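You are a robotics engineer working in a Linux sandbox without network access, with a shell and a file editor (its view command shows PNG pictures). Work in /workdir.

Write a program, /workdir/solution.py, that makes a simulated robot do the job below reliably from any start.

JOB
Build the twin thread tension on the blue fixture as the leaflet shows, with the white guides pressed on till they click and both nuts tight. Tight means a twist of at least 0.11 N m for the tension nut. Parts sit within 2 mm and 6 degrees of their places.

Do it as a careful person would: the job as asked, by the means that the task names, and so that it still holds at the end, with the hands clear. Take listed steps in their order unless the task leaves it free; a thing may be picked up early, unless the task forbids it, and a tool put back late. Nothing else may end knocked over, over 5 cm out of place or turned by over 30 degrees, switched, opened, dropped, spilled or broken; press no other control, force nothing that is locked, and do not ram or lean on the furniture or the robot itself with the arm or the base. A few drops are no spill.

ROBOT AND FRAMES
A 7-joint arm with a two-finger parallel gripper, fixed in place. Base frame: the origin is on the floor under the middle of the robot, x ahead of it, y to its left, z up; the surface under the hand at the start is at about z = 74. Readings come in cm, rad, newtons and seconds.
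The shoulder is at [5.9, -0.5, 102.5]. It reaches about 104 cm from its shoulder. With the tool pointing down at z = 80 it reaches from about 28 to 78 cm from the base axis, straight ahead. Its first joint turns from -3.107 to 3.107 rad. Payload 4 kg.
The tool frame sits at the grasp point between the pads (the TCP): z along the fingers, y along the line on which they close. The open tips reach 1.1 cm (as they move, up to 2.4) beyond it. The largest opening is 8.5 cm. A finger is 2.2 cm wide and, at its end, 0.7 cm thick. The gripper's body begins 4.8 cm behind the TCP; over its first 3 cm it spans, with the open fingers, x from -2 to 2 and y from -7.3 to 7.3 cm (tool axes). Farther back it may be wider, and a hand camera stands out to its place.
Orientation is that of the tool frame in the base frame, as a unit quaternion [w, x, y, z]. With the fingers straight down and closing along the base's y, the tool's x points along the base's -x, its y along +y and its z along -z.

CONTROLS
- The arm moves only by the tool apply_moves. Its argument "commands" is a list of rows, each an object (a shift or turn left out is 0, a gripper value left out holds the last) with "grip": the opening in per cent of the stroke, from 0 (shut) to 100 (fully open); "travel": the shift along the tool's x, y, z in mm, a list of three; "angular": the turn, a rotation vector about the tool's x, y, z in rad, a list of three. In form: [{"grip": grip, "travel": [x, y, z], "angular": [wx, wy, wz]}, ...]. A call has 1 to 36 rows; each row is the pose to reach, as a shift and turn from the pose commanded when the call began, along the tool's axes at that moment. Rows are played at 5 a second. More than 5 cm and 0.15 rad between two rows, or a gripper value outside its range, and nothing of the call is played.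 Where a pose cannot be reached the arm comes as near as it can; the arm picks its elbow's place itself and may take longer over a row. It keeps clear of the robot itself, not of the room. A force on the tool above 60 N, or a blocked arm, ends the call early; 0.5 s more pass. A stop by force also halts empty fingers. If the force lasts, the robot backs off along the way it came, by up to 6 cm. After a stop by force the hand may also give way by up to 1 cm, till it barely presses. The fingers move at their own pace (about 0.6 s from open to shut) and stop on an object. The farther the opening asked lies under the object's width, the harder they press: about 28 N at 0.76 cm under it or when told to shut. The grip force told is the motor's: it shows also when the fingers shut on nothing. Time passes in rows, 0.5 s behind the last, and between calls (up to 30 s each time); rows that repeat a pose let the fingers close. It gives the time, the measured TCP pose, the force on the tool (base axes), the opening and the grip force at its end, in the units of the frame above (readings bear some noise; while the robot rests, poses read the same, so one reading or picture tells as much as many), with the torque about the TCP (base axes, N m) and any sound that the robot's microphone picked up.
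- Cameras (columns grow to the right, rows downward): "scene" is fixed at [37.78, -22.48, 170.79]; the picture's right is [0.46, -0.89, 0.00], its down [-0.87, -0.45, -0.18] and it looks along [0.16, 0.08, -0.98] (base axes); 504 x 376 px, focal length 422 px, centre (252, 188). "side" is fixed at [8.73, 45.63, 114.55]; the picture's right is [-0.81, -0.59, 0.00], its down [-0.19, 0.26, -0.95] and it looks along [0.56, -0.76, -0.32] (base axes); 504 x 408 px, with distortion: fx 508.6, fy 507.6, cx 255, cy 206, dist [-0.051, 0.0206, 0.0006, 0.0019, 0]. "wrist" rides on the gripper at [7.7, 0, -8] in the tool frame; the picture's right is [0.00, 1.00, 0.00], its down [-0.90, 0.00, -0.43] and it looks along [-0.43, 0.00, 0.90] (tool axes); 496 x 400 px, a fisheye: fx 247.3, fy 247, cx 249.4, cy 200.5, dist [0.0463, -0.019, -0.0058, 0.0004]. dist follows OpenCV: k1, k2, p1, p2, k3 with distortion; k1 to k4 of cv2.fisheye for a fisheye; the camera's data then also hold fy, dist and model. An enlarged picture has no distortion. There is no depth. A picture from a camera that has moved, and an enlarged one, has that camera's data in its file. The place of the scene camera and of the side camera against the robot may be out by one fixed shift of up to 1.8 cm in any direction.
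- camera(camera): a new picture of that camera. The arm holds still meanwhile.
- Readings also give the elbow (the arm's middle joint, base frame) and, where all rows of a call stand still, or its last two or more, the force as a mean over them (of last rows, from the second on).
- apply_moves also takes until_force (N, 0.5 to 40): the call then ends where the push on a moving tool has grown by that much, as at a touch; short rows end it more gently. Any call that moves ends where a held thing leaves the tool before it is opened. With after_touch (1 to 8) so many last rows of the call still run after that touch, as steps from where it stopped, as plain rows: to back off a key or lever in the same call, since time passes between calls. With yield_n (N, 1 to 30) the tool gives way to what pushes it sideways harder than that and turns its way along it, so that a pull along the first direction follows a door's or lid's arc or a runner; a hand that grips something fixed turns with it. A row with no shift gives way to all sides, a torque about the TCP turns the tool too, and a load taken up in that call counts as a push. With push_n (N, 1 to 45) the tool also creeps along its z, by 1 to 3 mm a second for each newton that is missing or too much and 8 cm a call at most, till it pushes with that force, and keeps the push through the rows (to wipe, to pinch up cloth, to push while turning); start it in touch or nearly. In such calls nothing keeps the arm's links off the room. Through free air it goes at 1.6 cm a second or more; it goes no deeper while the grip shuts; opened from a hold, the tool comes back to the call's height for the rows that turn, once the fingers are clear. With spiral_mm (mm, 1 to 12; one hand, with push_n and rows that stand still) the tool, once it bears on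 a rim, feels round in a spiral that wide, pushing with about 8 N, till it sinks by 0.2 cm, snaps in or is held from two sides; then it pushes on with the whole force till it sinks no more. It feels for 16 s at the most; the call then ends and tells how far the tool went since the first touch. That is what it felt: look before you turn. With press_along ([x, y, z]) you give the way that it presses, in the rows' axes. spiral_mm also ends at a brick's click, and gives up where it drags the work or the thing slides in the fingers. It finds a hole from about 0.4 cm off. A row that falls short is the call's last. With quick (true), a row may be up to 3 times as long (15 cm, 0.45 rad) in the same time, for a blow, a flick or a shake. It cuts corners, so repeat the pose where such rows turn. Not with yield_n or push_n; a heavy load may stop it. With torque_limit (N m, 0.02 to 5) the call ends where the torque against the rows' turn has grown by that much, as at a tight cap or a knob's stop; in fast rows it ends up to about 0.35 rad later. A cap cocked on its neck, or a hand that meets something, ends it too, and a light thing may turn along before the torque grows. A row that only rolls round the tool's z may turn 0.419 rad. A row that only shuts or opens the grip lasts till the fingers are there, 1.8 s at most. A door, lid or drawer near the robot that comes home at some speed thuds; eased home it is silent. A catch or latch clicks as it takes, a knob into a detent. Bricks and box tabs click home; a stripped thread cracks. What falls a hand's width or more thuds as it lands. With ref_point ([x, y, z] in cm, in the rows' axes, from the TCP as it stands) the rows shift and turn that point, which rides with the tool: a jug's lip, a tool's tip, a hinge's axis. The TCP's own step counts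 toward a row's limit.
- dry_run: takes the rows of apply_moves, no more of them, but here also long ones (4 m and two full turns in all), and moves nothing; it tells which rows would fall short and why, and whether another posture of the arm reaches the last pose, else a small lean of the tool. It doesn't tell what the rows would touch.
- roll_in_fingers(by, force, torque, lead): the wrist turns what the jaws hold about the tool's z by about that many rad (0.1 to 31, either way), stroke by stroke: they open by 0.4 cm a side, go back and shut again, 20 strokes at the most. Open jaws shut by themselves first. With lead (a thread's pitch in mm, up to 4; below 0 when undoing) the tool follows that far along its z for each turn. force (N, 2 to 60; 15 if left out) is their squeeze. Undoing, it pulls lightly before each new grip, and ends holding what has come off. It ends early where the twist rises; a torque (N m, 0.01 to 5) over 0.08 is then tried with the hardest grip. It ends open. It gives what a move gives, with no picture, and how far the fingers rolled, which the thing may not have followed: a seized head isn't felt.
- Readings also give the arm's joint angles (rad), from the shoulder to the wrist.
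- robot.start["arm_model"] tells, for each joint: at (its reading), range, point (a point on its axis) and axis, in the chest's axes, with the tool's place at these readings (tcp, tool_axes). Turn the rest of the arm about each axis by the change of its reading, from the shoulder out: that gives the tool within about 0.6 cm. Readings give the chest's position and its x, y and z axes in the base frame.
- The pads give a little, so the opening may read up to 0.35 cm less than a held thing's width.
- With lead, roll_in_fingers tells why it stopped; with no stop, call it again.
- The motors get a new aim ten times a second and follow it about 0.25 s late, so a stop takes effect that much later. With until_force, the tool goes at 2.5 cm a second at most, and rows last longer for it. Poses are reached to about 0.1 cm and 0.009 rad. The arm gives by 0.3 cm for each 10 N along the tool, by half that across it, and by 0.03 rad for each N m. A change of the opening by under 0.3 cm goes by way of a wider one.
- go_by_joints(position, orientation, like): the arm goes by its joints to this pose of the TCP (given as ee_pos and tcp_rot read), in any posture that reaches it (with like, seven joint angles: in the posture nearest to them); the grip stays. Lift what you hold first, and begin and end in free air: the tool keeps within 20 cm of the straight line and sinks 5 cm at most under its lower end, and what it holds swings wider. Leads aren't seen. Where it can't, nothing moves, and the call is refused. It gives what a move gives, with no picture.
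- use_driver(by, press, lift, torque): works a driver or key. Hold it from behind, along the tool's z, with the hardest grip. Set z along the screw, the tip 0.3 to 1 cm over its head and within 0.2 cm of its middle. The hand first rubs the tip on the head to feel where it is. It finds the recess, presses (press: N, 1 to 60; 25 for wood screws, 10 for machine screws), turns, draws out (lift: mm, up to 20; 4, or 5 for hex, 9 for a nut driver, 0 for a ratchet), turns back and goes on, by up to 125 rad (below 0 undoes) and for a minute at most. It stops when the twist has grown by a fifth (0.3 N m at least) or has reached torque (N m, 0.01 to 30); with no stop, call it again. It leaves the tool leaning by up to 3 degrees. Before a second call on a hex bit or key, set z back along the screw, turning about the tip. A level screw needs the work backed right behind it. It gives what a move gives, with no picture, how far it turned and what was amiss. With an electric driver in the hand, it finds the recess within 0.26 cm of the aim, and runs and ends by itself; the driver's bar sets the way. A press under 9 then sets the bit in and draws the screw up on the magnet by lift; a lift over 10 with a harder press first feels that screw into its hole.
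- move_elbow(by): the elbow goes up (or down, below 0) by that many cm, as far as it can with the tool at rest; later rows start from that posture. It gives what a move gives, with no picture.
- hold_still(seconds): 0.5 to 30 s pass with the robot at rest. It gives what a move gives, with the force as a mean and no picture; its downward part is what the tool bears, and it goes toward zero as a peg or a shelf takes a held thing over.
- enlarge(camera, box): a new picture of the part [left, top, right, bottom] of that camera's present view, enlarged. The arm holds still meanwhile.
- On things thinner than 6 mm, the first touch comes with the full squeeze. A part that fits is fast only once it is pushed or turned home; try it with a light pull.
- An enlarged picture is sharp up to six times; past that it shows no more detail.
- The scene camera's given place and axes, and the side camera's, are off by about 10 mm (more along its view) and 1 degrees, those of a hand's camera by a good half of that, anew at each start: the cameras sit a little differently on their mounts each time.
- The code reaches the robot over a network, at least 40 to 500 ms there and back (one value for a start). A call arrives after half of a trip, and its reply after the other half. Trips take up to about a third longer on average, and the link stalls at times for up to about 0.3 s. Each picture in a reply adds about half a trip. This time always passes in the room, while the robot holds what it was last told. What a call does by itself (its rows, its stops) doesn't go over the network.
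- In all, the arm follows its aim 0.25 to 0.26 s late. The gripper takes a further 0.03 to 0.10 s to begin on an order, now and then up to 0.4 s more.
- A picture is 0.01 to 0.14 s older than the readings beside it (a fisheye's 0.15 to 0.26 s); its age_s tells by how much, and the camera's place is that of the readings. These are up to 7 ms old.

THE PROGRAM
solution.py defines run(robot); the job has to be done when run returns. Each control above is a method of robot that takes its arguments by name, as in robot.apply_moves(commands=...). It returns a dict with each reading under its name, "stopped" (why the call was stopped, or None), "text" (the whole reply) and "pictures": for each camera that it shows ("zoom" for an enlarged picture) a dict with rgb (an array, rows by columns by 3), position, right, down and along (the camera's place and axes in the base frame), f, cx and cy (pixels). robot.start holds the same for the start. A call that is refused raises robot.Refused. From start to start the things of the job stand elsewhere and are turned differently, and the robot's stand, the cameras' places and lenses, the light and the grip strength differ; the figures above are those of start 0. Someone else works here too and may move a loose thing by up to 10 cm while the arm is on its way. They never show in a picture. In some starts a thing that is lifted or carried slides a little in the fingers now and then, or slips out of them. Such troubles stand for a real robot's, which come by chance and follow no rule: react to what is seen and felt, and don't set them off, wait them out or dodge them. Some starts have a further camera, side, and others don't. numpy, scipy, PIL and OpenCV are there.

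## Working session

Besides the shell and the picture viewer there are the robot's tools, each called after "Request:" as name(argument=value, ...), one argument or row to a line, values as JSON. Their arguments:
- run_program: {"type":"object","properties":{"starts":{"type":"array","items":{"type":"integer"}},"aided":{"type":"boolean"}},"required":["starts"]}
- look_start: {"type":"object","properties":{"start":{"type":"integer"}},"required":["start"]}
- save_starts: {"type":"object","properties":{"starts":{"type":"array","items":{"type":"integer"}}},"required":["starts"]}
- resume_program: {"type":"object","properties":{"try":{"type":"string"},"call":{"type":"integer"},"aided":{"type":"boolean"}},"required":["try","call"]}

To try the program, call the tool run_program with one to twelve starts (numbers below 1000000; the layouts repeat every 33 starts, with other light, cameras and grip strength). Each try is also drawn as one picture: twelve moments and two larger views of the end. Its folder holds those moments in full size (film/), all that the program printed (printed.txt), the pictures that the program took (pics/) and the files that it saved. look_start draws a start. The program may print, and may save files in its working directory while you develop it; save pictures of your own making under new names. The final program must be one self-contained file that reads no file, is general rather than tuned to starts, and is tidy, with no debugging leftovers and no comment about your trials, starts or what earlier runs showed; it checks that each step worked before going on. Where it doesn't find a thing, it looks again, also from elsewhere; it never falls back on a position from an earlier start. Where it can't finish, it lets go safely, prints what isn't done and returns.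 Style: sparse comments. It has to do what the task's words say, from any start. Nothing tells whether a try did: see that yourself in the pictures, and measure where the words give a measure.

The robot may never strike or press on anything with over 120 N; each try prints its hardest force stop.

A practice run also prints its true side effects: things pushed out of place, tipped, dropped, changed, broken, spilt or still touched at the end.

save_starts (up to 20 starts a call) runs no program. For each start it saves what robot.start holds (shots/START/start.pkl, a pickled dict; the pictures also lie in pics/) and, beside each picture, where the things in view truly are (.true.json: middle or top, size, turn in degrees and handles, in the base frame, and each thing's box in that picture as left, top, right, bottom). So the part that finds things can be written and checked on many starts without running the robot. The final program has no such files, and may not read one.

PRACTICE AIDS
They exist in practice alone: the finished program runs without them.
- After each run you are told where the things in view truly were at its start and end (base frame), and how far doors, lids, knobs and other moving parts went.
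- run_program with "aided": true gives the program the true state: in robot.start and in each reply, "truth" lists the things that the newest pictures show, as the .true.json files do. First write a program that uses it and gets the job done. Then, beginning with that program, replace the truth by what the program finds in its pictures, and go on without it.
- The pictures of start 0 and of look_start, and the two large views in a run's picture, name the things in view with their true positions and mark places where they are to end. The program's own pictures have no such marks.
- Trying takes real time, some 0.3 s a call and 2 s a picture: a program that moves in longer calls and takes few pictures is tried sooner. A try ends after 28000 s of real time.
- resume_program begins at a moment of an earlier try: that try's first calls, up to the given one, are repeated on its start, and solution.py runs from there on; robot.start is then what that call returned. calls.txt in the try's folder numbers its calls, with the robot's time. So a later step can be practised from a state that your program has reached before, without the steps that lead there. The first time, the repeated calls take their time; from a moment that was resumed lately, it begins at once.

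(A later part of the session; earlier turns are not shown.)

Request:
run_program(
  starts=[12,13,14,15,16,17,18,19,20,21,22],
)

```text
start 12: the program ran to its end; ended at 1200 s after 449 calls; force stops 0; side effects: none; picture: runs/017_start12/film.png
truly, at the start (base frame, cm): felt washer middle [47.0, 8.3, 76.6], turned -77.0 degrees; felt washer middle [45.8, 13.8, 76.6], turned -77.0 degrees; tension disc middle [53.7, 4.1, 76.6], turned -77.0 degrees; tension disc middle [52.5, 9.5, 76.6], turned -77.0 degrees; tension disc middle [51.3, 15.0, 76.6], turned -77.0 degrees; tension disc middle [48.2, 2.8, 76.6], turned -77.0 degrees; spring cup middle [50.9, -43.4, 76.6], turned -81.0 degrees; spring cup middle [50.0, -37.9, 76.6], turned -81.0 degrees; tension spring middle [57.3, -48.1, 77.1], turned -81.0 degrees; tension spring middle [56.4, -42.5, 77.1], turned -81.0 degrees; stop washer middle [55.5, -37.0, 76.5], turned -81.0 degrees; stop washer middle [51.8, -49.0, 76.5], turned -81.0 degrees; thread guide middle [68.9, -29.4, 74.9], turned -124.0 degrees; thread guide middle [73.2, -15.7, 74.9], turned -68.0 degrees; thread guide middle [50.9, -3.6, 74.9], turned -102.0 degrees; tension nut middle [61.9, -41.7, 77.1], turned -81.0 degrees
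truly, at the end (base frame, cm): felt washer middle [57.2, -23.1, 77.6], turned -116.0 degrees; felt washer middle [57.2, -16.9, 77.6], turned -112.0 degrees; tension disc middle [57.2, -23.1, 77.9], turned -119.0 degrees; tension disc middle [57.2, -23.1, 78.2], turned -108.0 degrees; tension disc middle [57.2, -16.9, 78.2], turned -112.0 degrees; tension disc middle [57.2, -16.9, 77.9], turned -103.0 degrees; spring cup middle [57.2, -16.9, 78.6], turned -59.0 degrees; spring cup middle [57.2, -23.1, 78.6], turned -66.0 degrees; tension spring middle [57.2, -16.9, 79.5], turned -60.0 degrees; tension spring middle [57.2, -23.1, 79.5], turned -65.0 degrees; stop washer middle [57.2, -23.1, 80.4], turned -70.0 degrees; stop washer middle [57.1, -16.9, 80.4], turned -53.0 degrees; thread guide middle [54.4, -26.2, 78.3], turned -127.0 degrees; thread guide middle [54.4, -13.8, 78.3], turned -69.0 degrees; thread guide middle [54.4, -20.0, 78.3], turned -120.0 degrees; tension nut middle [57.2, -16.9, 81.2], turned -81.0 degrees
The twin thread tension is built: the guides have clicked and both nuts are tight.

start 13: the program ran to its end; ended at 1030 s after 425 calls; force stops 0; side effects: none; picture: runs/017_start13/film.png
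truly, at the start (base frame, cm): felt washer middle [62.1, 19.8, 76.6], turned -103.0 degrees; felt washer middle [63.4, 25.3, 76.6], turned -103.0 degrees; tension disc middle [66.2, 13.1, 76.6], turned -103.0 degrees; tension disc middle [67.5, 18.5, 76.6], turned -103.0 degrees; tension disc middle [68.8, 24.0, 76.6], turned -103.0 degrees; tension disc middle [60.7, 14.4, 76.6], turned -103.0 degrees; spring cup middle [55.6, -36.4, 76.6], turned -70.0 degrees; spring cup middle [53.7, -31.1, 76.6], turned -70.0 degrees; tension spring middle [62.8, -39.7, 77.1], turned -70.0 degrees; tension spring middle [60.9, -34.4, 77.1], turned -70.0 degrees; stop washer middle [58.9, -29.2, 76.5], turned -70.0 degrees; stop washer middle [57.6, -41.6, 76.5], turned -70.0 degrees; thread guide middle [61.5, 3.1, 74.9], turned -142.0 degrees; thread guide middle [79.6, 19.0, 74.9], turned -4.0 degrees; thread guide middle [53.8, 18.0, 74.9], turned -176.0 degrees; tension nut middle [66.1, -32.5, 77.1], turned -70.0 degrees
truly, at the end (base frame, cm): felt washer middle [62.2, -13.1, 77.6], turned -140.0 degrees; felt washer middle [62.2, -6.9, 77.6], turned -129.0 degrees; tension disc middle [62.2, -13.1, 77.9], turned -137.0 degrees; tension disc middle [62.2, -13.1, 78.2], turned -131.0 degrees; tension disc middle [62.2, -6.9, 78.2], turned -127.0 degrees; tension disc middle [62.2, -6.9, 77.9], turned -129.0 degrees; spring cup middle [62.2, -6.9, 78.6], turned -42.0 degrees; spring cup middle [62.2, -13.1, 78.6], turned -53.0 degrees; tension spring middle [62.2, -6.9, 79.5], turned -69.0 degrees; tension spring middle [62.2, -13.1, 79.5], turned -64.0 degrees; stop washer middle [62.3, -13.1, 80.4], turned -61.0 degrees; stop washer middle [62.2, -6.9, 80.4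], turned -38.0 degrees; thread guide middle [59.4, -16.2, 78.3], turned 146.0 degrees; thread guide middle [59.4, -3.8, 78.3], turned -13.0 degrees; thread guide middle [59.4, -10.0, 78.3], turned 153.0 degrees; tension nut middle [62.2, -6.9, 81.2], turned -62.0 degrees
The twin thread tension is built: the guides have clicked and both nuts are tight.

start 14: the program ran to its end; ended at 436 s after 218 calls; force stops 0; side effects: none; picture: runs/017_start14/film.png
truly, at the start (base frame, cm): felt washer middle [58.0, 10.0, 76.6], turned -89.0 degrees; felt washer middle [57.9, 15.6, 76.6], turned -89.0 degrees; tension disc middle [63.7, 4.5, 76.6], turned -89.0 degrees; tension disc middle [63.6, 10.1, 76.6], turned -89.0 degrees; tension disc middle [63.5, 15.7, 76.6], turned -89.0 degrees; tension disc middle [58.1, 4.4, 76.6], turned -89.0 degrees; spring cup middle [50.4, -45.5, 76.6], turned -55.0 degrees; spring cup middle [47.2, -40.9, 76.6], turned -55.0 degrees; tension spring middle [58.2, -46.9, 77.1], turned -55.0 degrees; tension spring middle [55.0, -42.3, 77.1], turned -55.0 degrees; stop washer middle [51.8, -37.7, 76.5], turned -55.0 degrees; stop washer middle [53.6, -50.1, 76.5], turned -55.0 degrees; thread guide middle [71.3, 20.3, 74.6], turned 151.0 degrees; thread guide middle [70.7, -13.6, 74.9], turned 139.0 degrees; thread guide middle [50.0, 5.7, 74.9], turned -135.0 degrees; tension nut middle [59.6, -39.1, 77.1], turned -55.0 degrees
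truly, at the end (base frame, cm): felt washer middle [58.0, 10.0, 76.6], turned -89.0 degrees; felt washer middle [57.9, 15.6, 76.6], turned -89.0 degrees; tension disc middle [63.7, 4.5, 76.6], turned -89.0 degrees; tension disc middle [63.6, 10.1, 76.6], turned -89.0 degrees; tension disc middle [63.5, 15.7, 76.6], turned -89.0 degrees; tension disc middle [58.1, 4.4, 76.6], turned -89.0 degrees; spring cup middle [50.4, -45.5, 76.6], turned -55.0 degrees; spring cup middle [47.2, -40.9, 76.6], turned -55.0 degrees; tension spring middle [58.2, -46.9, 77.1], turned -55.0 degrees; tension spring middle [55.0, -42.3, 77.1], turned -55.0 degrees; stop washer middle [51.8, -37.7, 76.5], turned -55.0 degrees; stop washer middle [53.6, -50.1, 76.5], turned -55.0 degrees; thread guide middle [33.8, -23.0, 74.6], turned 74.0 degrees; thread guide middle [54.4, -21.2, 78.3], turned 123.0 degrees; thread guide middle [54.4, -15.0, 78.3], turned -159.0 degrees; tension nut middle [59.6, -39.1, 77.1], turned -55.0 degrees
Not done, as the guide does not go over its post. Still to be fitted: guide, felt washer, felt washer, tension disc, tension disc, tension disc, tension disc, spring cup, spring cup, spring, spring, stop washer, stop washer, nut, nut

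start 15: the program ran to its end; ended at 1129 s after 421 calls; force stops 0; side effects: none; picture: runs/017_start15/film.png
truly, at the start (base frame, cm): felt washer middle [50.3, 28.0, 76.6], turned -109.0 degrees; felt washer middle [52.1, 33.3, 76.6], turned -109.0 degrees; tension disc middle [53.8, 20.9, 76.6], turned -109.0 degrees; tension disc middle [55.6, 26.2, 76.6], turned -109.0 degrees; tension disc middle [57.4, 31.5, 76.6], turned -109.0 degrees; tension disc middle [48.5, 22.7, 76.6], turned -109.0 degrees; spring cup middle [57.0, -26.3, 76.6], turned -94.0 degrees; spring cup middle [57.4, -20.7, 76.6], turned -94.0 degrees; tension spring middle [62.2, -32.3, 77.1], turned -94.0 degrees; tension spring middle [62.6, -26.7, 77.1], turned -94.0 degrees; stop washer middle [63.0, -21.1, 76.5], turned -94.0 degrees; stop washer middle [56.6, -31.9, 76.5], turned -94.0 degrees; thread guide middle [69.9, 38.4, 74.9], turned 157.0 degrees; thread guide middle [60.0, 12.1, 74.9], turned -46.0 degrees; thread guide middle [65.1, -2.4, 74.9], turned 10.0 degrees; tension nut middle [68.2, -27.1, 77.1], turned -94.0 degrees
truly, at the end (base frame, cm): felt washer middle [57.2, -3.1, 77.6], turned -144.0 degrees; felt washer middle [57.2, 3.1, 77.6], turned -142.0 degrees; tension disc middle [57.2, -3.1, 77.9], turned -131.0 degrees; tension disc middle [57.2, -3.1, 78.2], turned -140.0 degrees; tension disc middle [57.2, 3.1, 78.2], turned -138.0 degrees; tension disc middle [57.2, 3.1, 77.9], turned -132.0 degrees; spring cup middle [57.2, 3.1, 78.6], turned -66.0 degrees; spring cup middle [57.2, -3.1, 78.6], turned -80.0 degrees; tension spring middle [57.2, 3.1, 79.5], turned -57.0 degrees; tension spring middle [57.2, -3.1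, 79.5], turned -70.0 degrees; stop washer middle [57.2, -3.1, 80.4], turned -82.0 degrees; stop washer middle [57.2, 3.1, 80.4], turned -58.0 degrees; thread guide middle [54.4, 6.2, 78.3], turned 134.0 degrees; thread guide middle [54.4, 0.0, 78.3], turned -67.0 degrees; thread guide middle [54.4, -6.2, 78.3], turned 4.0 degrees; tension nut middle [57.2, 3.1, 81.2], turned -80.0 degrees
The twin thread tension is built: the guides have clicked and both nuts are tight.

start 16: the program ran to its end; ended at 1168 s after 441 calls; force stops 0; side effects: none; picture: runs/017_start16/film.png
truly, at the start (base frame, cm): felt washer middle [50.1, 16.6, 76.6], turned -87.0 degrees; felt washer middle [49.8, 22.2, 76.6], turned -87.0 degrees; tension disc middle [56.0, 11.3, 76.6], turned -87.0 degrees; tension disc middle [55.7, 16.9, 76.6], turned -87.0 degrees; tension disc middle [55.4, 22.5, 76.6], turned -87.0 degrees; tension disc middle [50.4, 11.0, 76.6], turned -87.0 degrees; spring cup middle [56.7, -30.4, 76.6], turned -104.0 degrees; spring cup middle [58.1, -25.0, 76.6], turned -104.0 degrees; tension spring middle [60.8, -37.2, 77.1], turned -104.0 degrees; tension spring middle [62.1, -31.8, 77.1], turned -104.0 degrees; stop washer middle [63.5, -26.3, 76.5], turned -104.0 degrees; stop washer middle [55.3, -35.8, 76.5], turned -104.0 degrees; thread guide middle [62.8, 4.8, 74.9], turned -96.0 degrees; thread guide middle [59.1, 29.4, 74.9], turned 152.0 degrees; thread guide middle [65.0, 20.8, 74.9], turned 61.0 degrees; tension nut middle [67.6, -33.1, 77.1], turned -104.0 degrees
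truly, at the end (base frame, cm): felt washer middle [57.2, -8.1, 77.6], turned -119.0 degrees; felt washer middle [57.2, -1.9, 77.6], turned -116.0 degrees; tension disc middle [57.2, -8.1, 77.9], turned -105.0 degrees; tension disc middle [57.2, -8.1, 78.2], turned -95.0 degrees; tension disc middle [57.2, -1.9, 78.2], turned -112.0 degrees; tension disc middle [57.2, -1.9, 77.9], turned -102.0 degrees; spring cup middle [57.2, -1.9, 78.6], turned -77.0 degrees; spring cup middle [57.2, -8.1, 78.6], turned -75.0 degrees; tension spring middle [57.2, -1.9, 79.5], turned -68.0 degrees; tension spring middle [57.2, -8.1, 79.5], turned -65.0 degrees; thread guide middle [54.4, -11.2, 78.3], turned -122.0 degrees; thread guide middle [54.4, 1.2, 78.3], turned 125.0 degrees; thread guide middle [54.4, -5.0, 78.3], turned 27.0 degrees; tension nut middle [57.2, -1.9, 81.2], turned -91.0 degrees; tension nut middle [57.2, -8.1, 81.2], turned -102.0 degrees; peg board middle [55.7, 16.9, 75.4], turned -87.0 degrees
The twin thread tension is built: the guides have clicked and both nuts are tight.

start 17: the program ran to its end; ended at 361 s after 189 calls; force stops 0; side effects: none; picture: runs/017_start17/film.png
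truly, at the start (base frame, cm): felt washer middle [55.0, 20.5, 76.6], turned -108.0 degrees; felt washer middle [56.6, 25.8, 76.6], turned -108.0 degrees; tension disc middle [58.6, 13.4, 76.6], turned -108.0 degrees; tension disc middle [60.3, 18.8, 76.6], turned -108.0 degrees; tension disc middle [62.0, 24.1, 76.6], turned -108.0 degrees; tension disc middle [53.3, 15.1, 76.6], turned -108.0 degrees; spring cup middle [47.5, -30.1, 76.6], turned -124.0 degrees; spring cup middle [50.7, -25.5, 76.6], turned -124.0 degrees; tension spring middle [49.0, -37.9, 77.1], turned -124.0 degrees; tension spring middle [52.2, -33.3, 77.1], turned -124.0 degrees; stop washer middle [55.3, -28.7, 76.5], turned -124.0 degrees; stop washer middle [44.4, -34.8, 76.5], turned -124.0 degrees; thread guide middle [69.5, -13.6, 74.9], turned 164.0 degrees; thread guide middle [55.2, 0.2, 75.5], turned 86.0 degrees; thread guide middle [53.6, 3.0, 74.9], turned -122.0 degrees; tension nut middle [56.8, -36.4, 77.1], turned -124.0 degrees
truly, at the end (base frame, cm): felt washer middle [55.0, 20.5, 76.6], turned -108.0 degrees; felt washer middle [56.6, 25.8, 76.6], turned -108.0 degrees; tension disc middle [58.6, 13.4, 76.6], turned -108.0 degrees; tension disc middle [60.3, 18.8, 76.6], turned -108.0 degrees; tension disc middle [62.0, 24.1, 76.6], turned -108.0 degrees; tension disc middle [53.3, 15.1, 76.6], turned -108.0 degrees; spring cup middle [47.5, -30.1, 76.6], turned -124.0 degrees; spring cup middle [50.7, -25.5, 76.6], turned -124.0 degrees; tension spring middle [49.0, -37.9, 77.1], turned -124.0 degrees; tension spring middle [52.2, -33.3, 77.1], turned -124.0 degrees; stop washer middle [55.3, -28.7, 76.5], turned -124.0 degrees; stop washer middle [44.4, -34.8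, 76.5], turned -124.0 degrees; thread guide middle [54.4, -16.2, 78.3], turned 159.0 degrees; thread guide middle [55.2, 0.2, 75.5], turned 86.0 degrees; thread guide middle [53.6, 3.0, 74.9], turned -122.0 degrees; tension nut middle [56.8, -36.4, 77.1], turned -124.0 degrees
Not done, as no guide could be brought to its seat. Still to be fitted: guide, guide, felt washer, felt washer, tension disc, tension disc, tension disc, tension disc, spring cup, spring cup, spring, spring, stop washer, stop washer, nut, nut

start 18: the program ran to its end; ended at 1021 s after 438 calls; force stops 0; side effects: none; picture: runs/017_start18/film.png
truly, at the start (base frame, cm): felt washer middle [55.3, 16.1, 76.6], turned -112.0 degrees; felt washer middle [57.4, 21.3, 76.6], turned -112.0 degrees; tension disc middle [58.5, 8.9, 76.6], turned -112.0 degrees; tension disc middle [60.5, 14.1, 76.6], turned -112.0 degrees; tension disc middle [62.6, 19.3, 76.6], turned -112.0 degrees; tension disc middle [53.2, 10.9, 76.6], turned -112.0 degrees; spring cup middle [49.7, -41.1, 76.6], turned -94.0 degrees; spring cup middle [50.2, -35.5, 76.6], turned -94.0 degrees; tension spring middle [54.9, -47.1, 77.1], turned -94.0 degrees; tension spring middle [55.3, -41.5, 77.1], turned -94.0 degrees; stop washer middle [55.8, -35.9, 76.5], turned -94.0 degrees; stop washer middle [49.3, -46.6, 76.5], turned -94.0 degrees; thread guide middle [76.0, 13.7, 74.9], turned -76.0 degrees; thread guide middle [72.0, -21.0, 74.9], turned 171.0 degrees; thread guide middle [53.2, -0.8, 74.9], turned 34.0 degrees; tension nut middle [60.9, -41.9, 77.1], turned -94.0 degrees
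truly, at the end (base frame, cm): felt washer middle [57.2, -18.1, 77.6], turned -147.0 degrees; felt washer middle [57.2, -11.9, 77.6], turned -147.0 degrees; tension disc middle [57.2, -18.1, 77.9], turned -140.0 degrees; tension disc middle [57.2, -18.1, 78.2], turned -140.0 degrees; tension disc middle [57.2, -11.9, 78.2], turned -139.0 degrees; tension disc middle [57.2, -11.9, 77.9], turned -134.0 degrees; spring cup middle [57.2, -11.9, 78.6], turned -62.0 degrees; spring cup middle [57.2, -18.1, 78.6], turned -69.0 degrees; tension spring middle [57.2, -11.9, 79.5], turned -60.0 degrees; tension spring middle [57.2, -18.1, 79.5], turned -69.0 degrees; stop washer middle [57.2, -18.1, 80.4], turned -68.0 degrees; stop washer middle [57.2, -11.9, 80.4], turned -60.0 degrees; thread guide middle [54.4, -8.8, 78.3], turned -89.0 degrees; thread guide middle [54.4, -21.2, 78.3], turned 164.0 degrees; thread guide middle [54.4, -15.0, 78.3], turned 18.0 degrees; tension nut middle [57.2, -11.9, 81.2], turned -83.0 degrees
The twin thread tension is built: the guides have clicked and both nuts are tight.

start 19: the program ran to its end; ended at 1005 s after 428 calls; force stops 0; side effects: none; picture: runs/017_start19/film.png
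truly, at the start (base frame, cm): felt washer middle [44.1, 54.1, 76.6], turned -58.0 degrees; felt washer middle [41.1, 58.9, 76.6], turned -58.0 degrees; tension disc middle [51.8, 52.3, 76.6], turned -58.0 degrees; tension disc middle [48.8, 57.0, 76.6], turned -58.0 degrees; tension disc middle [45.9, 61.8, 76.6], turned -58.0 degrees; tension disc middle [47.0, 49.3, 76.6], turned -58.0 degrees; spring cup middle [69.6, 11.0, 76.6], turned -26.0 degrees; spring cup middle [64.6, 13.5, 76.6], turned -26.0 degrees; tension spring middle [77.1, 13.7, 77.1], turned -26.0 degrees; tension spring middle [72.1, 16.1, 77.1], turned -26.0 degrees; stop washer middle [67.0, 18.5, 76.5], turned -26.0 degrees; stop washer middle [74.7, 8.6, 76.5], turned -26.0 degrees; thread guide middle [62.1, 43.3, 74.9], turned 128.0 degrees; thread guide middle [51.0, 32.7, 74.9], turned -132.0 degrees; thread guide middle [33.6, 53.6, 74.9], turned 76.0 degrees; tension nut middle [74.5, 21.1, 77.1], turned -26.0 degrees
truly, at the end (base frame, cm): felt washer middle [60.3, 34.7, 77.6], turned -79.0 degrees; felt washer middle [55.9, 39.1, 77.6], turned -81.0 degrees; tension disc middle [60.3, 34.7, 77.9], turned -71.0 degrees; tension disc middle [60.3, 34.7, 78.2], turned -58.0 degrees; tension disc middle [55.9, 39.1, 78.2], turned -74.0 degrees; tension disc middle [55.9, 39.1, 77.9], turned -70.0 degrees; spring cup middle [55.9, 39.1, 78.6], turned 7.0 degrees; spring cup middle [60.3, 34.8, 78.6], turned -5.0 degrees; tension spring middle [55.9, 39.1, 79.5], turned 7.0 degrees; tension spring middle [60.3, 34.7, 79.5], turned -5.0 degrees; stop washer middle [60.3, 34.8, 80.4], turned -10.0 degrees; stop washer middle [55.9, 39.1, 80.4], turned 11.0 degrees; thread guide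 middle [56.1, 35.0, 78.3], turned 117.0 degrees; thread guide middle [60.5, 30.6, 78.3], turned -139.0 degrees; thread guide middle [51.7, 39.3, 78.3], turned 53.0 degrees; tension nut middle [55.9, 39.1, 81.2], turned -19.0 degrees
The twin thread tension is built: the guides have clicked and both nuts are tight.

start 20: the program ran to its end; ended at 1002 s after 416 calls; force stops 0; side effects: none; picture: runs/017_start20/film.png
truly, at the start (base frame, cm): felt washer middle [62.9, 8.3, 76.6], turned -81.0 degrees; felt washer middle [61.9, 13.8, 76.6], turned -81.0 degrees; tension disc middle [69.3, 3.7, 76.6], turned -81.0 degrees; tension disc middle [68.4, 9.2, 76.6], turned -81.0 degrees; tension disc middle [67.5, 14.7, 76.6], turned -81.0 degrees; tension disc middle [63.8, 2.7, 76.6], turned -81.0 degrees; spring cup middle [55.9, -41.9, 76.6], turned -80.0 degrees; spring cup middle [55.0, -36.4, 76.6], turned -80.0 degrees; tension spring middle [62.4, -46.4, 77.1], turned -80.0 degrees; tension spring middle [61.4, -40.9, 77.1], turned -80.0 degrees; stop washer middle [60.5, -35.4, 76.5], turned -80.0 degrees; stop washer middle [56.9, -47.4, 76.5], turned -80.0 degrees; thread guide middle [75.3, -9.4, 74.9], turned 17.0 degrees; thread guide middle [73.9, 22.7, 74.9], turned -95.0 degrees; thread guide middle [55.9, 10.8, 74.9], turned 109.0 degrees; tension nut middle [67.0, -39.9, 77.1], turned -80.0 degrees
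truly, at the end (base frame, cm): felt washer middle [62.2, -18.1, 77.6], turned -112.0 degrees; felt washer middle [62.2, -11.9, 77.6], turned -106.0 degrees; tension disc middle [62.2, -11.9, 77.9], turned -98.0 degrees; tension disc middle [62.2, -18.1, 78.2], turned -113.0 degrees; tension disc middle [62.2, -11.9, 78.2], turned -107.0 degrees; tension disc middle [62.2, -18.1, 77.9], turned -103.0 degrees; spring cup middle [62.2, -11.9, 78.6], turned -55.0 degrees; spring cup middle [62.2, -18.1, 78.6], turned -62.0 degrees; tension spring middle [62.2, -11.9, 79.5], turned -53.0 degrees; tension spring middle [62.2, -18.1, 79.5], turned -60.0 degrees; stop washer middle [62.2, -18.2, 80.4], turned -66.0 degrees; stop washer middle [62.2, -11.9, 80.4], turned -47.0 degrees; thread guide middle [59.4, -21.2, 78.3], turned 3.0 degrees; thread guide middle [59.4, -8.8, 78.3], turned -123.0 degrees; thread guide middle [59.4, -15.0, 78.3], turned 80.0 degrees; tension nut middle [62.2, -11.9, 81.2], turned -71.0 degrees
The twin thread tension is built: the guides have clicked and both nuts are tight.

start 21: the program ran to its end; ended at 1086 s after 451 calls; force stops 0; side effects: none; picture: runs/017_start21/film.png
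truly, at the start (base frame, cm): felt washer middle [69.4, 13.8, 76.6], turned -90.0 degrees; felt washer middle [69.5, 19.4, 76.6], turned -90.0 degrees; tension disc middle [75.0, 8.2, 76.6], turned -90.0 degrees; tension disc middle [75.0, 13.8, 76.6], turned -90.0 degrees; tension disc middle [75.1, 19.4, 76.6], turned -90.0 degrees; tension disc middle [69.4, 8.2, 76.6], turned -90.0 degrees; spring cup middle [65.5, -34.7, 76.6], turned -63.0 degrees; spring cup middle [63.0, -29.7, 76.6], turned -63.0 degrees; tension spring middle [73.0, -37.2, 77.1], turned -63.0 degrees; tension spring middle [70.5, -32.2, 77.1], turned -63.0 degrees; stop washer middle [68.0, -27.2, 76.5], turned -63.0 degrees; stop washer middle [68.0, -39.7, 76.5], turned -63.0 degrees; thread guide middle [61.9, 15.2, 74.9], turned -175.0 degrees; thread guide middle [73.5, -16.4, 74.9], turned -151.0 degrees; thread guide middle [71.2, 27.0, 74.9], turned -170.0 degrees; tension nut middle [75.5, -29.7, 77.1], turned -63.0 degrees
truly, at the end (base frame, cm): felt washer middle [67.2, -13.2, 77.6], turned -107.0 degrees; felt washer middle [67.2, -6.9, 77.6], turned -116.0 degrees; tension disc middle [67.2, -7.0, 77.9], turned -100.0 degrees; tension disc middle [67.2, -13.1, 78.2], turned -113.0 degrees; tension disc middle [67.2, -6.9, 78.2], turned -112.0 degrees; tension disc middle [67.2, -13.1, 77.9], turned -106.0 degrees; spring cup middle [67.2, -6.9, 78.6], turned -42.0 degrees; spring cup middle [67.2, -13.1, 78.6], turned -51.0 degrees; tension spring middle [67.2, -6.9, 79.5], turned -47.0 degrees; tension spring middle [67.2, -13.1, 79.5], turned -57.0 degrees; stop washer middle [67.2, -13.1, 80.4], turned -55.0 degrees; thread guide middle [64.4, -3.8, 78.3], turned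 154.0 degrees; thread guide middle [64.4, -16.2, 78.3], turned -152.0 degrees; thread guide middle [64.4, -10.0, 78.3], turned 149.0 degrees; tension nut middle [67.2, -6.9, 81.2], turned -61.0 degrees; tension nut middle [67.2, -13.1, 81.2], turned -69.0 degrees
The twin thread tension is built: the guides have clicked and both nuts are tight.

start 22: the program ran to its end; ended at 1533 s after 693 calls; force stops 0; side effects: none; picture: runs/017_start22/film.png
truly, at the start (base frame, cm): felt washer middle [52.9, 13.3, 76.6], turned -105.0 degrees; felt washer middle [54.3, 18.7, 76.6], turned -105.0 degrees; tension disc middle [56.8, 6.4, 76.6], turned -105.0 degrees; tension disc middle [58.3, 11.8, 76.6], turned -105.0 degrees; tension disc middle [59.7, 17.3, 76.6], turned -105.0 degrees; tension disc middle [51.4, 7.9, 76.6], turned -105.0 degrees; spring cup middle [54.9, -39.8, 76.6], turned -78.0 degrees; spring cup middle [53.6, -34.4, 76.6], turned -78.0 degrees; tension spring middle [61.5, -44.1, 77.1], turned -78.0 degrees; tension spring middle [60.3, -38.6, 77.1], turned -78.0 degrees; stop washer middle [59.1, -33.2, 76.5], turned -78.0 degrees; stop washer middle [56.1, -45.3, 76.5], turned -78.0 degrees; thread guide middle [50.3, -15.0, 74.9], turned -94.0 degrees; thread guide middle [67.0, 19.7, 74.6], turned 178.0 degrees; thread guide middle [50.5, -7.1, 74.9], turned 104.0 degrees; tension nut middle [65.8, -37.4, 77.1], turned -78.0 degrees
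truly, at the end (base frame, cm): felt washer middle [57.2, -18.1, 77.6], turned -138.0 degrees; felt washer middle [57.2, -11.9, 77.6], turned -136.0 degrees; tension disc middle [57.2, -18.1, 77.9], turned -136.0 degrees; tension disc middle [57.2, -18.1, 78.2], turned -136.0 degrees; tension disc middle [57.2, -11.9, 78.2], turned -133.0 degrees; tension disc middle [57.2, -11.9, 77.9], turned -133.0 degrees; spring cup middle [57.2, -11.9, 78.6], turned -57.0 degrees; spring cup middle [57.2, -18.1, 78.6], turned -66.0 degrees; tension spring middle [57.2, -11.9, 79.5], turned -61.0 degrees; tension spring middle [57.2, -18.1, 79.5], turned -67.0 degrees; stop washer middle [57.3, -18.1, 80.4], turned -68.0 degrees; thread guide middle [54.4, -21.2, 78.3], turned -104.0 degrees; thread guide middle [54.4, -8.8, 78.3], turned 168.0 degrees; thread guide middle [54.4, -15.0, 78.3], turned 107.0 degrees; tension nut middle [57.2, -11.9, 81.2], turned -71.0 degrees; tension nut middle [57.2, -18.1, 81.2], turned -83.0 degrees
The twin thread tension is built: the guides have clicked and both nuts are tight.
```

```bash
cd /workdir && python3 summ.py runs/017_* | cut -c1-230
```

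```text
== runs/017_start12  448 1196.4 1 1 1f 1 1f 1f 1 2f 1f 1 1f 1f 1 1 1f 1f 1f | nuts 16.4 15.7 5.16! 0.03! 16.4 15.7 5.60! 0.01! | unwinds 3
== runs/017_start13  424 1027.5 1 1f 1 1 1 1 1 1 1f 1 1 1 1 1f 1 1f 1f | nuts 16.2 15.7 5.62! 0.01! 16.4 15.7 5.16! 0.03! | unwinds 3
== runs/017_start14  217  433.8 1 1f 9f | nuts  | unwinds 1
    105  155.9 measure <guide [70.9  20.36 74.02] > [70.9  20.36 86.02] # 2.27 -> False 
    105  155.9 pick <guide [70.9  20.36 74.02] > () -> False None w 5.01
    119  172.9 search guide [70.9  20.36 74.02] -> None 
   HELD  134  198.1 measure_held  -> 0.39 <guide [0.87 0.   2.4 ] [-0.12 -0.   -0.99]> was [0.06, -0.0, 3.13]
   HELD  146  231.4 measure_held  -> 0.48 <guide [0.88 0.01 2.4 ] [-0.12 -0.   -0.99]> was [0.87, 0.0, 2.4]
   HELD  154  257.7 measure_held  -> 0.42 <guide [0.88 0.02 2.4 ] [-0.12 -0.   -0.99]> was [0.88, 0.01, 2.4]
   HELD  160  277.1 measure_held  -> 0.45 <guide [0.88 0.01 2.4 ] [-0.12 -0.   -0.99]> was [0.88, 0.02, 2.4]
   HELD  169  298.3 measure_held  -> 0.45 <guide [0.87 0.01 2.4 ] [-0.12 -0.   -0.99]> was [0.88, 0.01, 2.4]
   HELD  178  320.8 measure_held  -> 0.48 <guide [0.87 0.01 2.4 ] [-0.12 -0.   -0.99]> was [0.87, 0.01, 2.4]
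   HELD  186  347.1 measure_held  -> 0.47 <guide [0.89 0.01 2.4 ] [-0.12 -0.   -0.99]> was [0.87, 0.01, 2.4]
   HELD  199  370.8 measure_held  -> 0.45 <guide [0.84 0.01 2.4 ] [-0.12 -0.   -0.99]> was [0.89, 0.01, 2.4]
   HELD  208  398.9 measure_held  -> 0.47 <guide [0.84 0.01 2.4 ] [-0.12 -0.   -0.99]> was [0.84, 0.01, 2.4]
    213  422.3 thread [54.42 -8.78 78.19] 0.45 !! Trouble('the guide does not go over its post')
    217  433.8 put_down  -> None 
== runs/017_start15  420 1125.5 1 1 1 1f 1f 1 1 1 1 1 1f 1f 1f 1f 1f 1f 1f | nuts 16.5 15.5 5.16! 0.03! 16.5 15.7 5.16! 0.03! | unwinds 3
== runs/017_start16  440 1164.4 1f 1f 1f 1 1 1f 1 1 1 1 1 1f 1 1 1 1 1f | nuts 17.9 16.5 3.15! 0.03! 17.9 16.5 3.15! 0.03! | unwinds 3
== runs/017_start17  188  358.4 1f | nuts  | unwinds 1
     82  125.8 pick <guide [55.23  0.07 73.96] > () -> False None w 2.25
     95  151.3 pick <guide [55.22  0.18 74.56] > (grasp(yaw 1.61 lean 0.24 [0.66 0.   2.84] 2.27)) -> False None w 2.26
    107  177.3 pick <guide [55.22  0.18 74.56] > (grasp(yaw 1.61 lean 0.24 [0.66 0.   2.84] 2.27) grasp(yaw 1.76 lean -0.00 [0.45 0.   2.84] 2.27)) -> False None w 2.3
    118  201.4 pick <guide [55.2   0.19 74.56] > (grasp(yaw 1.61 lean 0.24 [0.66 0.   2.84] 2.27) grasp(yaw 1.76 lean -0.00 [0.45 0.   2.84] 2.27) grasp(yaw 1.61 lean 0.24 [0.66 0.   2.84] 2.27)) -> Fals
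    129  226.2 pick <guide [55.2   0.19 74.56] > (grasp(yaw 1.61 lean 0.24 [0.66 0.   2.84] 2.27) grasp(yaw 1.76 lean -0.00 [0.45 0.   2.84] 2.27) grasp(yaw 1.61 lean 0.24 [0.66 0.   2.84] 2.27) grasp(ya
    140  251.3 pick <guide [55.21  0.2  74.56] > (grasp(yaw 1.61 lean 0.24 [0.66 0.   2.84] 2.27) grasp(yaw 1.76 lean -0.00 [0.45 0.   2.84] 2.27) grasp(yaw 1.61 lean 0.24 [0.66 0.   2.84] 2.27) grasp(ya
    152  277.7 pick <guide [55.19  0.18 74.56] > (grasp(yaw 1.61 lean 0.24 [0.66 0.   2.84] 2.27) grasp(yaw 1.76 lean -0.00 [0.45 0.   2.84] 2.27) grasp(yaw 1.61 lean 0.24 [0.66 0.   2.84] 2.27) grasp(ya
    164  304.2 pick <guide [55.22  0.19 74.56] > (grasp(yaw 1.61 lean 0.24 [0.66 0.   2.84] 2.27) grasp(yaw 1.76 lean -0.00 [0.45 0.   2.84] 2.27) grasp(yaw 1.61 lean 0.24 [0.66 0.   2.84] 2.27) grasp(ya
    176  331.2 pick <guide [55.21  0.21 74.56] > (grasp(yaw 1.61 lean 0.24 [0.66 0.   2.84] 2.27) grasp(yaw 1.76 lean -0.00 [0.45 0.   2.84] 2.27) grasp(yaw 1.61 lean 0.24 [0.66 0.   2.84] 2.27) grasp(ya
    188  358.4 pick <guide [55.21  0.19 74.56] > (grasp(yaw 1.61 lean 0.24 [0.66 0.   2.84] 2.27) grasp(yaw 1.76 lean -0.00 [0.45 0.   2.84] 2.27) grasp(yaw 1.61 lean 0.24 [0.66 0.   2.84] 2.27) grasp(ya
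== runs/017_start18  437 1018.0 1 1f 1 1 1f 1f 1 1f 1 1 1 1f 1f 1 1 1f 1f | nuts 16.4 15.7 5.62! 0.03! 16.4 15.7 5.62! 0.03! | unwinds 3
== runs/017_start19  427 1002.7 1 1f 1 1 1 1f 1 1f 1 1 1 1f 1f 1 1f 1 1f | nuts 17.9 16.0 4.27! 0.03! 17.9 16.2 3.19! 0.03! | unwinds 3
     10   15.9     apply_moves [60.55 37.04 88.36] F [0.1, 0.5, -0.7] w 8.54 out of reach, approached as far as the arm can: row 7 (row 7: joint 4 at its end (1 is at the shoulder); short by 1.0 cm and 0.122 rad)
== runs/017_start20  415 1000.0 1 1 1 1f 1 1 1 1f 1 1 1 1 1 1 1 1f 1f | nuts 17.9 16.4 3.36! 0.03! 17.9 16.4 3.36! 0.03! | unwinds 3
== runs/017_start21  450 1083.4 1 1 1f 1 1 1 1 1f 1f 1 1f 1 1 1 1 1f 1f | nuts 16.0 15.7 5.62! 0.01! 16.0 15.8 5.62! 0.01! | unwinds 3
     10   15.4     apply_moves [69.29 -9.69 88.24] F [-0.4, -0.4, -0.6] w 8.53 out of reach, approached as far as the arm can: row 7 (row 7: the arm is stretched; short by 0.3 cm and 0.035 rad)
     82  117.7 pick <guide [61.8  15.25 73.97] > () -> False None w 2.27
     88  123.7 measure <guide [61.85 15.18 73.97] > [61.85 15.18 85.97] # 2.27 -> False 
     88  123.7 pick <guide [61.85 15.18 73.97] > (grasp(yaw 0.67 lean -0.00 [0.   0.   2.84] 2.27)) -> False None w 4.99
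    117  168.6 search guide [64.4  -3.79 78.14] -> None 
== runs/017_start22  692 1529.8 1 1 1 1 1 1 1 1 1 1 1 1 4f 4f 1 1 1f 1 1 1 1 1f 1 1 1f 1 1f 1f 1f | nuts 16.4 15.7 5.60! 0.01! 16.4 15.7 5.16! 0.01! | unwinds 3
    104  148.6 measure <guide [66.49 19.61 74.  ] > [66.6  20.04 86.  ] # 2.27 -> False 
    104  148.6 pick <guide [66.49 19.61 74.  ] > () -> False None w 4.97
    109  155.2 search guide [66.49 19.61 74.  ] -> None 
   HELD  135  193.7 measure_held  -> 0.50 <guide [-0.11 -0.03  3.11] > was [0.04, 0.0, 3.11]
   HELD  145  210.5 measure_held  -> 0.50 <guide [-0.11 -0.03  3.11] > was [-0.11, -0.03, 3.11]
   HELD  154  225.8 measure_held  -> 0.47 <guide [-0.11 -0.03  3.11] > was [-0.11, -0.03, 3.11]
    164  243.1 on_post guide [54.43 -8.83 78.17] [54.43 -8.83 77.4 ] -> None 
    169  249.7 search guide [54.42 -8.91 80.58] -> None 
   HELD  183  271.7 measure_held  -> 0.53 <guide [-0.01 -0.03  2.92] > was [-0.0, -0.0, 2.92]
   HELD  192  287.4 measure_held  -> 0.57 <guide [-0.01 -0.02  2.92] > was [-0.01, -0.03, 2.92]
   HELD  202  304.1 measure_held  -> 0.56 <guide [-0.02 -0.03  2.92] > was [-0.01, -0.02, 2.92]
    213  323.1 on_post guide [54.43 -8.83 78.17] [54.43 -8.83 77.4 ] -> None 
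    218  329.7 search guide [54.53 -8.86 80.6 ] -> None 
   HELD  272  415.8 measure_held  -> 0.47 <guide [-0.71  0.    3.42] [ 0.24  0.01 -0.97]> was [-0.01, 0.0, 2.78]
   ... 21
```

View /workdir/runs/017_start14/film.png

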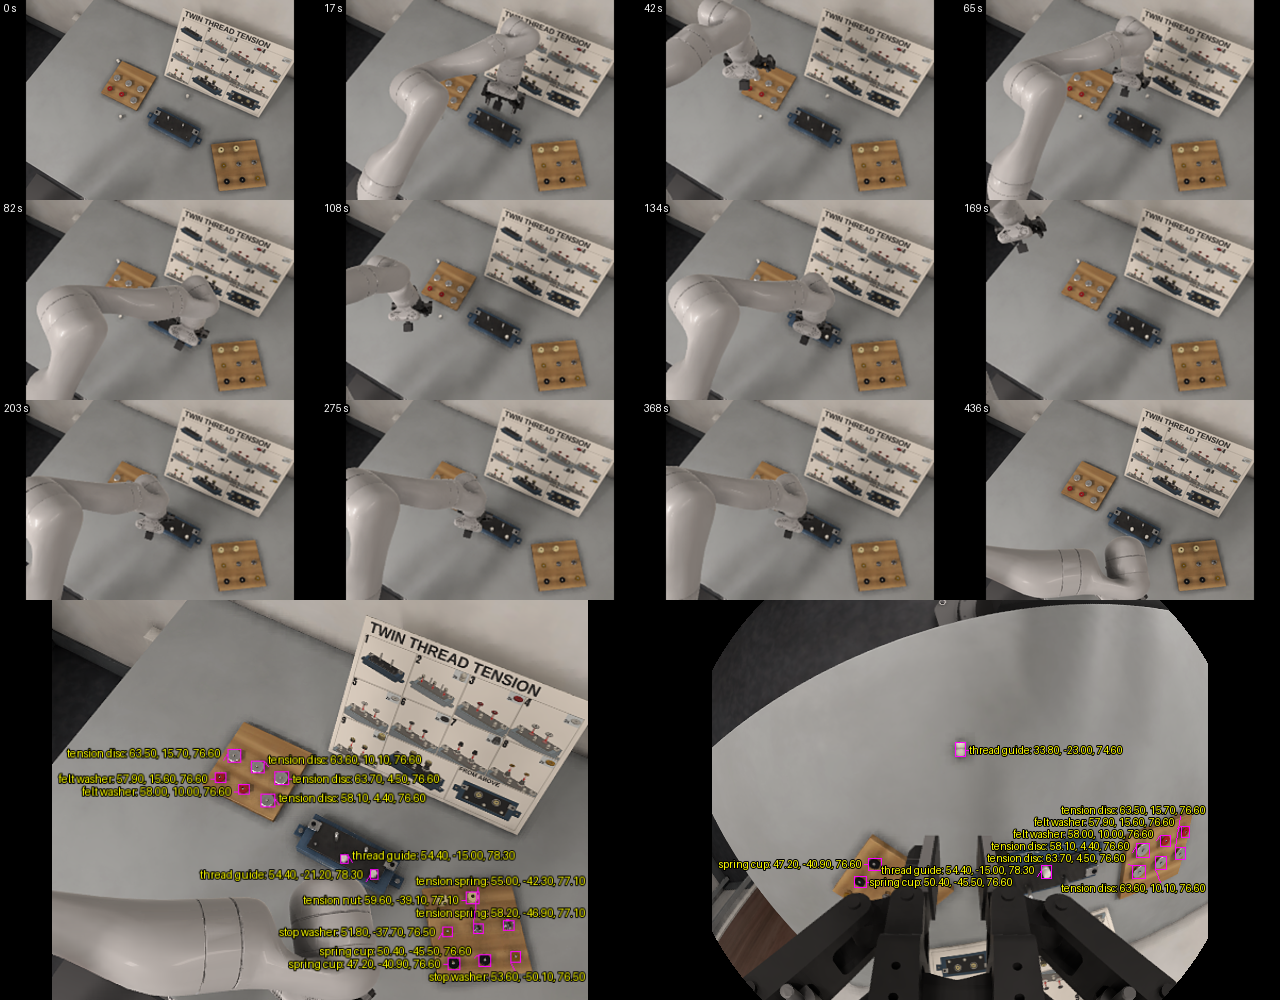

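View /workdir/runs/017_start17/film.png

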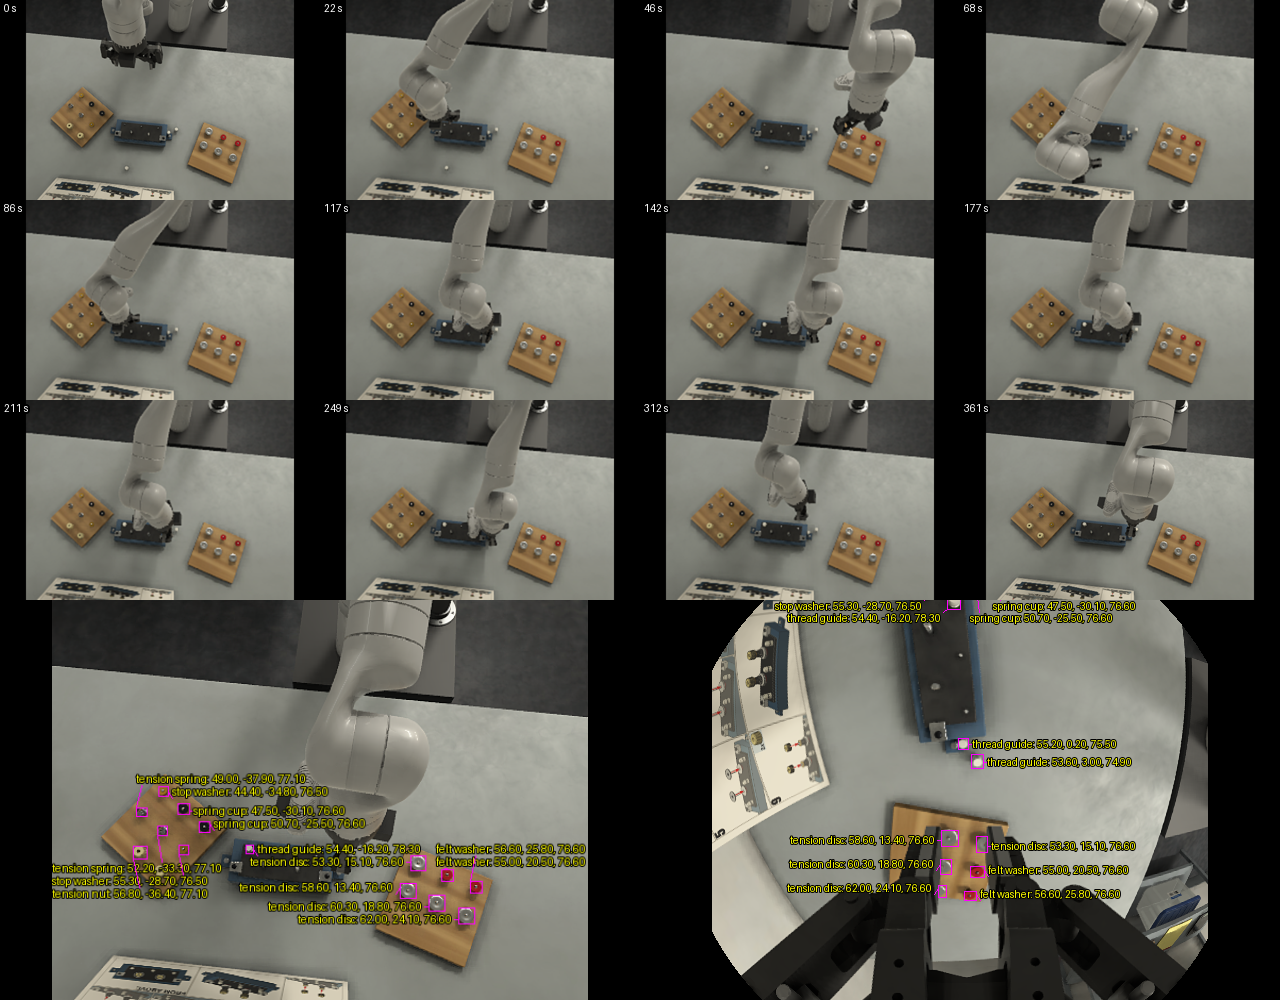

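```bash
cd /workdir && sed -n '/^  [3-9][0-9]/,$p' runs/017_start17/notes.txt | cut -c1-200 | sed 's/(grasp.*grasp([^)]*))//' | head -60
```

```text
  30   33.9 calibrate [ 55.43 -10.06  74.     0.  ] -> [56.32 -9.98 73.96 -0.  ] [-0.14  0.26  0.4  -0.01  0.    0.01]
  37   45.5 identify . guide [53.58  3.06 75.22] -> (0.62 <guide [53.56  3.02 73.96] >) 
  39   47.0 identify . guide [55.08  0.21 75.22] -> (0.38 <guide [55.23  0.07 73.96] >) 
  41   48.5 identify . guide [ 69.48 -13.74  75.22] -> (0.47 <guide [ 69.41 -13.55  73.96] >) 
  41   48.5 scan [58.34 14.02 73.96] guide 3 -> None t f f t t t g g g
  46   56.2 scan [ 58.31 -33.98  73.96] guide 3 -> None t f f t t t g g g s s s s s s n n
  46   56.2 plan_grasp <guide [ 69.41 -13.55  73.96] > () -> grasp(yaw 0.20 lean -0.00 [0.   0.   2.84] 2.27) 
  52   66.0       place_outline (0.73 [ 69.5  -13.55  73.96])
  52   66.0       polish (0.72 [ 69.47 -13.56  74.03])
  52   66.0 measure <guide [ 69.41 -13.55  73.96] > [ 69.41 -13.55  85.96] # 2.27 -> True 
  52   66.0 plan_grasp <guide [ 69.5  -13.55  73.96] > () -> grasp(yaw 0.20 lean -0.00 [0.   0.   2.84] 2.27) 
  55   72.5       steer 1 mm [-0.23  1.23 -0.99] [0.23 0.08 0.51]
  56   74.8       steer 0 mm [0.17 0.53 0.11] [0.17 0.53 0.11]
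  58   78.7 pick <guide [ 69.41 -13.55  73.96] > () -> True <guide [ 0.03 -0.    2.85] > w 1.28
  61   82.0 measure_held  -> 0.83 <guide [0.05 0.02 2.85] >
  63   87.3       steer 1 mm [-1.84 -1.44  3.  ] [-0.44  0.06 -0.1 ]
  64   88.9     apply_moves [ 54.57 -16.1   81.04] F [-0.2, -1.1, -0.2] w 1.28 stopped in row 5: FORCE
  65   93.4     apply_moves [ 54.44 -16.19  80.23] F [1.3, -0.7, 0.9] w 1.28 the tool went since the first touch: [-0.14, -0.06, -0.77] heard: snap stopped in row 3: it sank and bears again, or is hel
  65   93.4 feel 0.23 -> None [ 54.39 -16.17  77.38]
  65   93.4 thread [ 54.42 -16.18  78.13] 0.45 -> None [ 54.39 -16.17  77.38]
  70   98.5 on_post guide [ 54.42 -16.18  78.13] [ 54.42 -16.18  77.36] -> <guide [ 54.42 -16.18  77.34] > 
  70   98.5 plan_grasp <guide [55.23  0.07 73.96] > () -> grasp(yaw 1.61 lean -0.00 [0.   0.   2.84] 2.27) 
  76  110.7       place_outline (0.32 [55.2   0.49 73.96])
  76  110.7       polish (0.38 [55.22  0.18 74.58])
  76  110.7 measure <guide [55.23  0.07 73.96] > [55.23  0.07 85.96] # 2.27 -> True 
  76  110.7 plan_grasp <guide [55.22  0.18 74.56] > () -> grasp(yaw 1.61 lean 0.24 [0.66 0.   2.84] 2.27) 
  79  121.0       steer 1 mm [-0.55 -0.97 -0.36] [-1.05 -0.07 -0.56]
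  80  123.1     apply_moves [55.33  0.34 78.3 ] F [0.6, 2.8, -0.7] w 2.24 stopped in row 7: FORCE
  82  125.8 pick <guide [55.23  0.07 73.96] > () -> False None w 2.25
  82  125.8 plan_grasp <guide [55.22  0.18 74.56] > (grasp(yaw 1.61 lean 0.24 [0.66 0.   2.84] 2.27)) -> grasp(yaw 1.76 lean -0.00 [0.45 0.   2.84] 2.27) 
  88  135.9       place_outline (0.40 [55.23  0.17 74.56])
  88  135.9       polish (0.38 [55.22  0.16 74.61])
  88  135.9 measure <guide [55.22  0.18 74.56] > [55.13  0.63 85.96] # 2.27 -> True 
  88  135.9 plan_grasp <guide [55.22  0.18 74.56] > (grasp(yaw 1.61 lean 0.24 [0.66 0.   2.84] 2.27)) -> grasp(yaw 1.76 lean -0.00 [0.45 0.   2.84] 2.27) 
  92  147.4       steer 2 mm [ 0.82 -0.67 -0.08] [-0.38  0.23 -0.08]
  93  148.8     apply_moves [55.23  0.67 79.19] F [0.4, -0.3, 0.3] w 2.26 stopped in row 4: FORCE
  95  151.3 pick <guide [55.22  0.18 74.56] > (grasp(yaw 1.61 lean 0.24 [0.66 0.   2.84] 2.27)) -> False None w 2.26
  95  151.3 plan_grasp <guide [55.22  0.18 74.56] >  -> grasp(yaw 1.61 lean 0.24 [0.66 0.   2.84] 2.27
 101  161.9       place_outline (0.42 [55.2   0.19 74.56])
 101  161.9       polish (0.38 [55.2   0.19 74.56])
 101  161.9 measure <guide [55.22  0.18 74.56] > [55.22  0.15 85.96] # 2.27 -> True 
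 101  161.9 plan_grasp <guide [55.2   0.19 74.56] >  -> grasp(yaw 1.61 lean 0.24 [0.66 0.   2.84] 2.27
 104  172.5       steer 1 mm [1.38 0.22 0.34] [0.08 0.72 0.44]
 105  174.6     apply_moves [55.13  0.3  78.41] F [0.2, 1.5, -1.0] w 2.3 stopped in row 7: FORCE
 107  177.3 pick <guide [55.22  0.18 74.56] >  -> False None w 2.3
 107  177.3 plan_grasp <guide [55.2   0.19 74.56] >  -
 113  187.8       place_outline (0.36 [55.21  0.2  74.56])
 113  187.8       polish (0.39 [55.2   0.19 74.56])
 113  187.8 measure <guide [55.2   0.19 74.56] > [55.24  0.64 85.96] # 2.27 -> True 
 113  187.8 plan_grasp <guide [55.2   0.19 74.56] >  -
 115  197.4       steer 0 mm [ 0.47  0.32 -0.3 ] [ 0.47  0.32 -0.3 ]
 116  198.9     apply_moves [55.38  0.67 79.18] F [0.3, 0.1, 0.1] w 2.28 stopped in row 4: FORCE
 118  201.4 pick <guide [55.2   0.19 74.56] >  -> Fals
 118  201.4 plan_grasp <guide [55.2   0.19 74.56] > (grasp(yaw 1.61 lean 0.24 [0.66 0.   2.84] 2.27) grasp(yaw 1.76 lean -0.00 [0.45 0.   2.84] 2.27) grasp(yaw 1.61 lean 0.24 [0.66 0.   2.84] 2.27) gr
 124  212.0       place_outline (0.42 [55.22  0.2  74.56])
 124  212.0       polish (0.37 [55.21  0.22 74.51])
 124  212.0 measure <guide [55.2   0.19 74.56] > [55.2   0.16 85.96] # 2.27 -> True 
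 124  212.0 plan_grasp <guide [55.21  0.2  74.56] > (grasp(yaw 1.61 lean 0.24 [0.66 0.   2.84] 2.27) grasp(yaw 1.76 lean -0.00 [0.45 0.   2.84] 2.27) grasp(yaw 1.61 lean 0.24 [0.66 0.   2.84] 2.27) gr
 126  221.8       steer 0 mm [ 0.02  0.66 -0.26] [ 0.02  0.66 -0.26]
 127  223.8     apply_moves [55.16  0.27 78.49] F [0.4, 0.1, 0.2] w 2.27 stopped in row 6: FORCE
```

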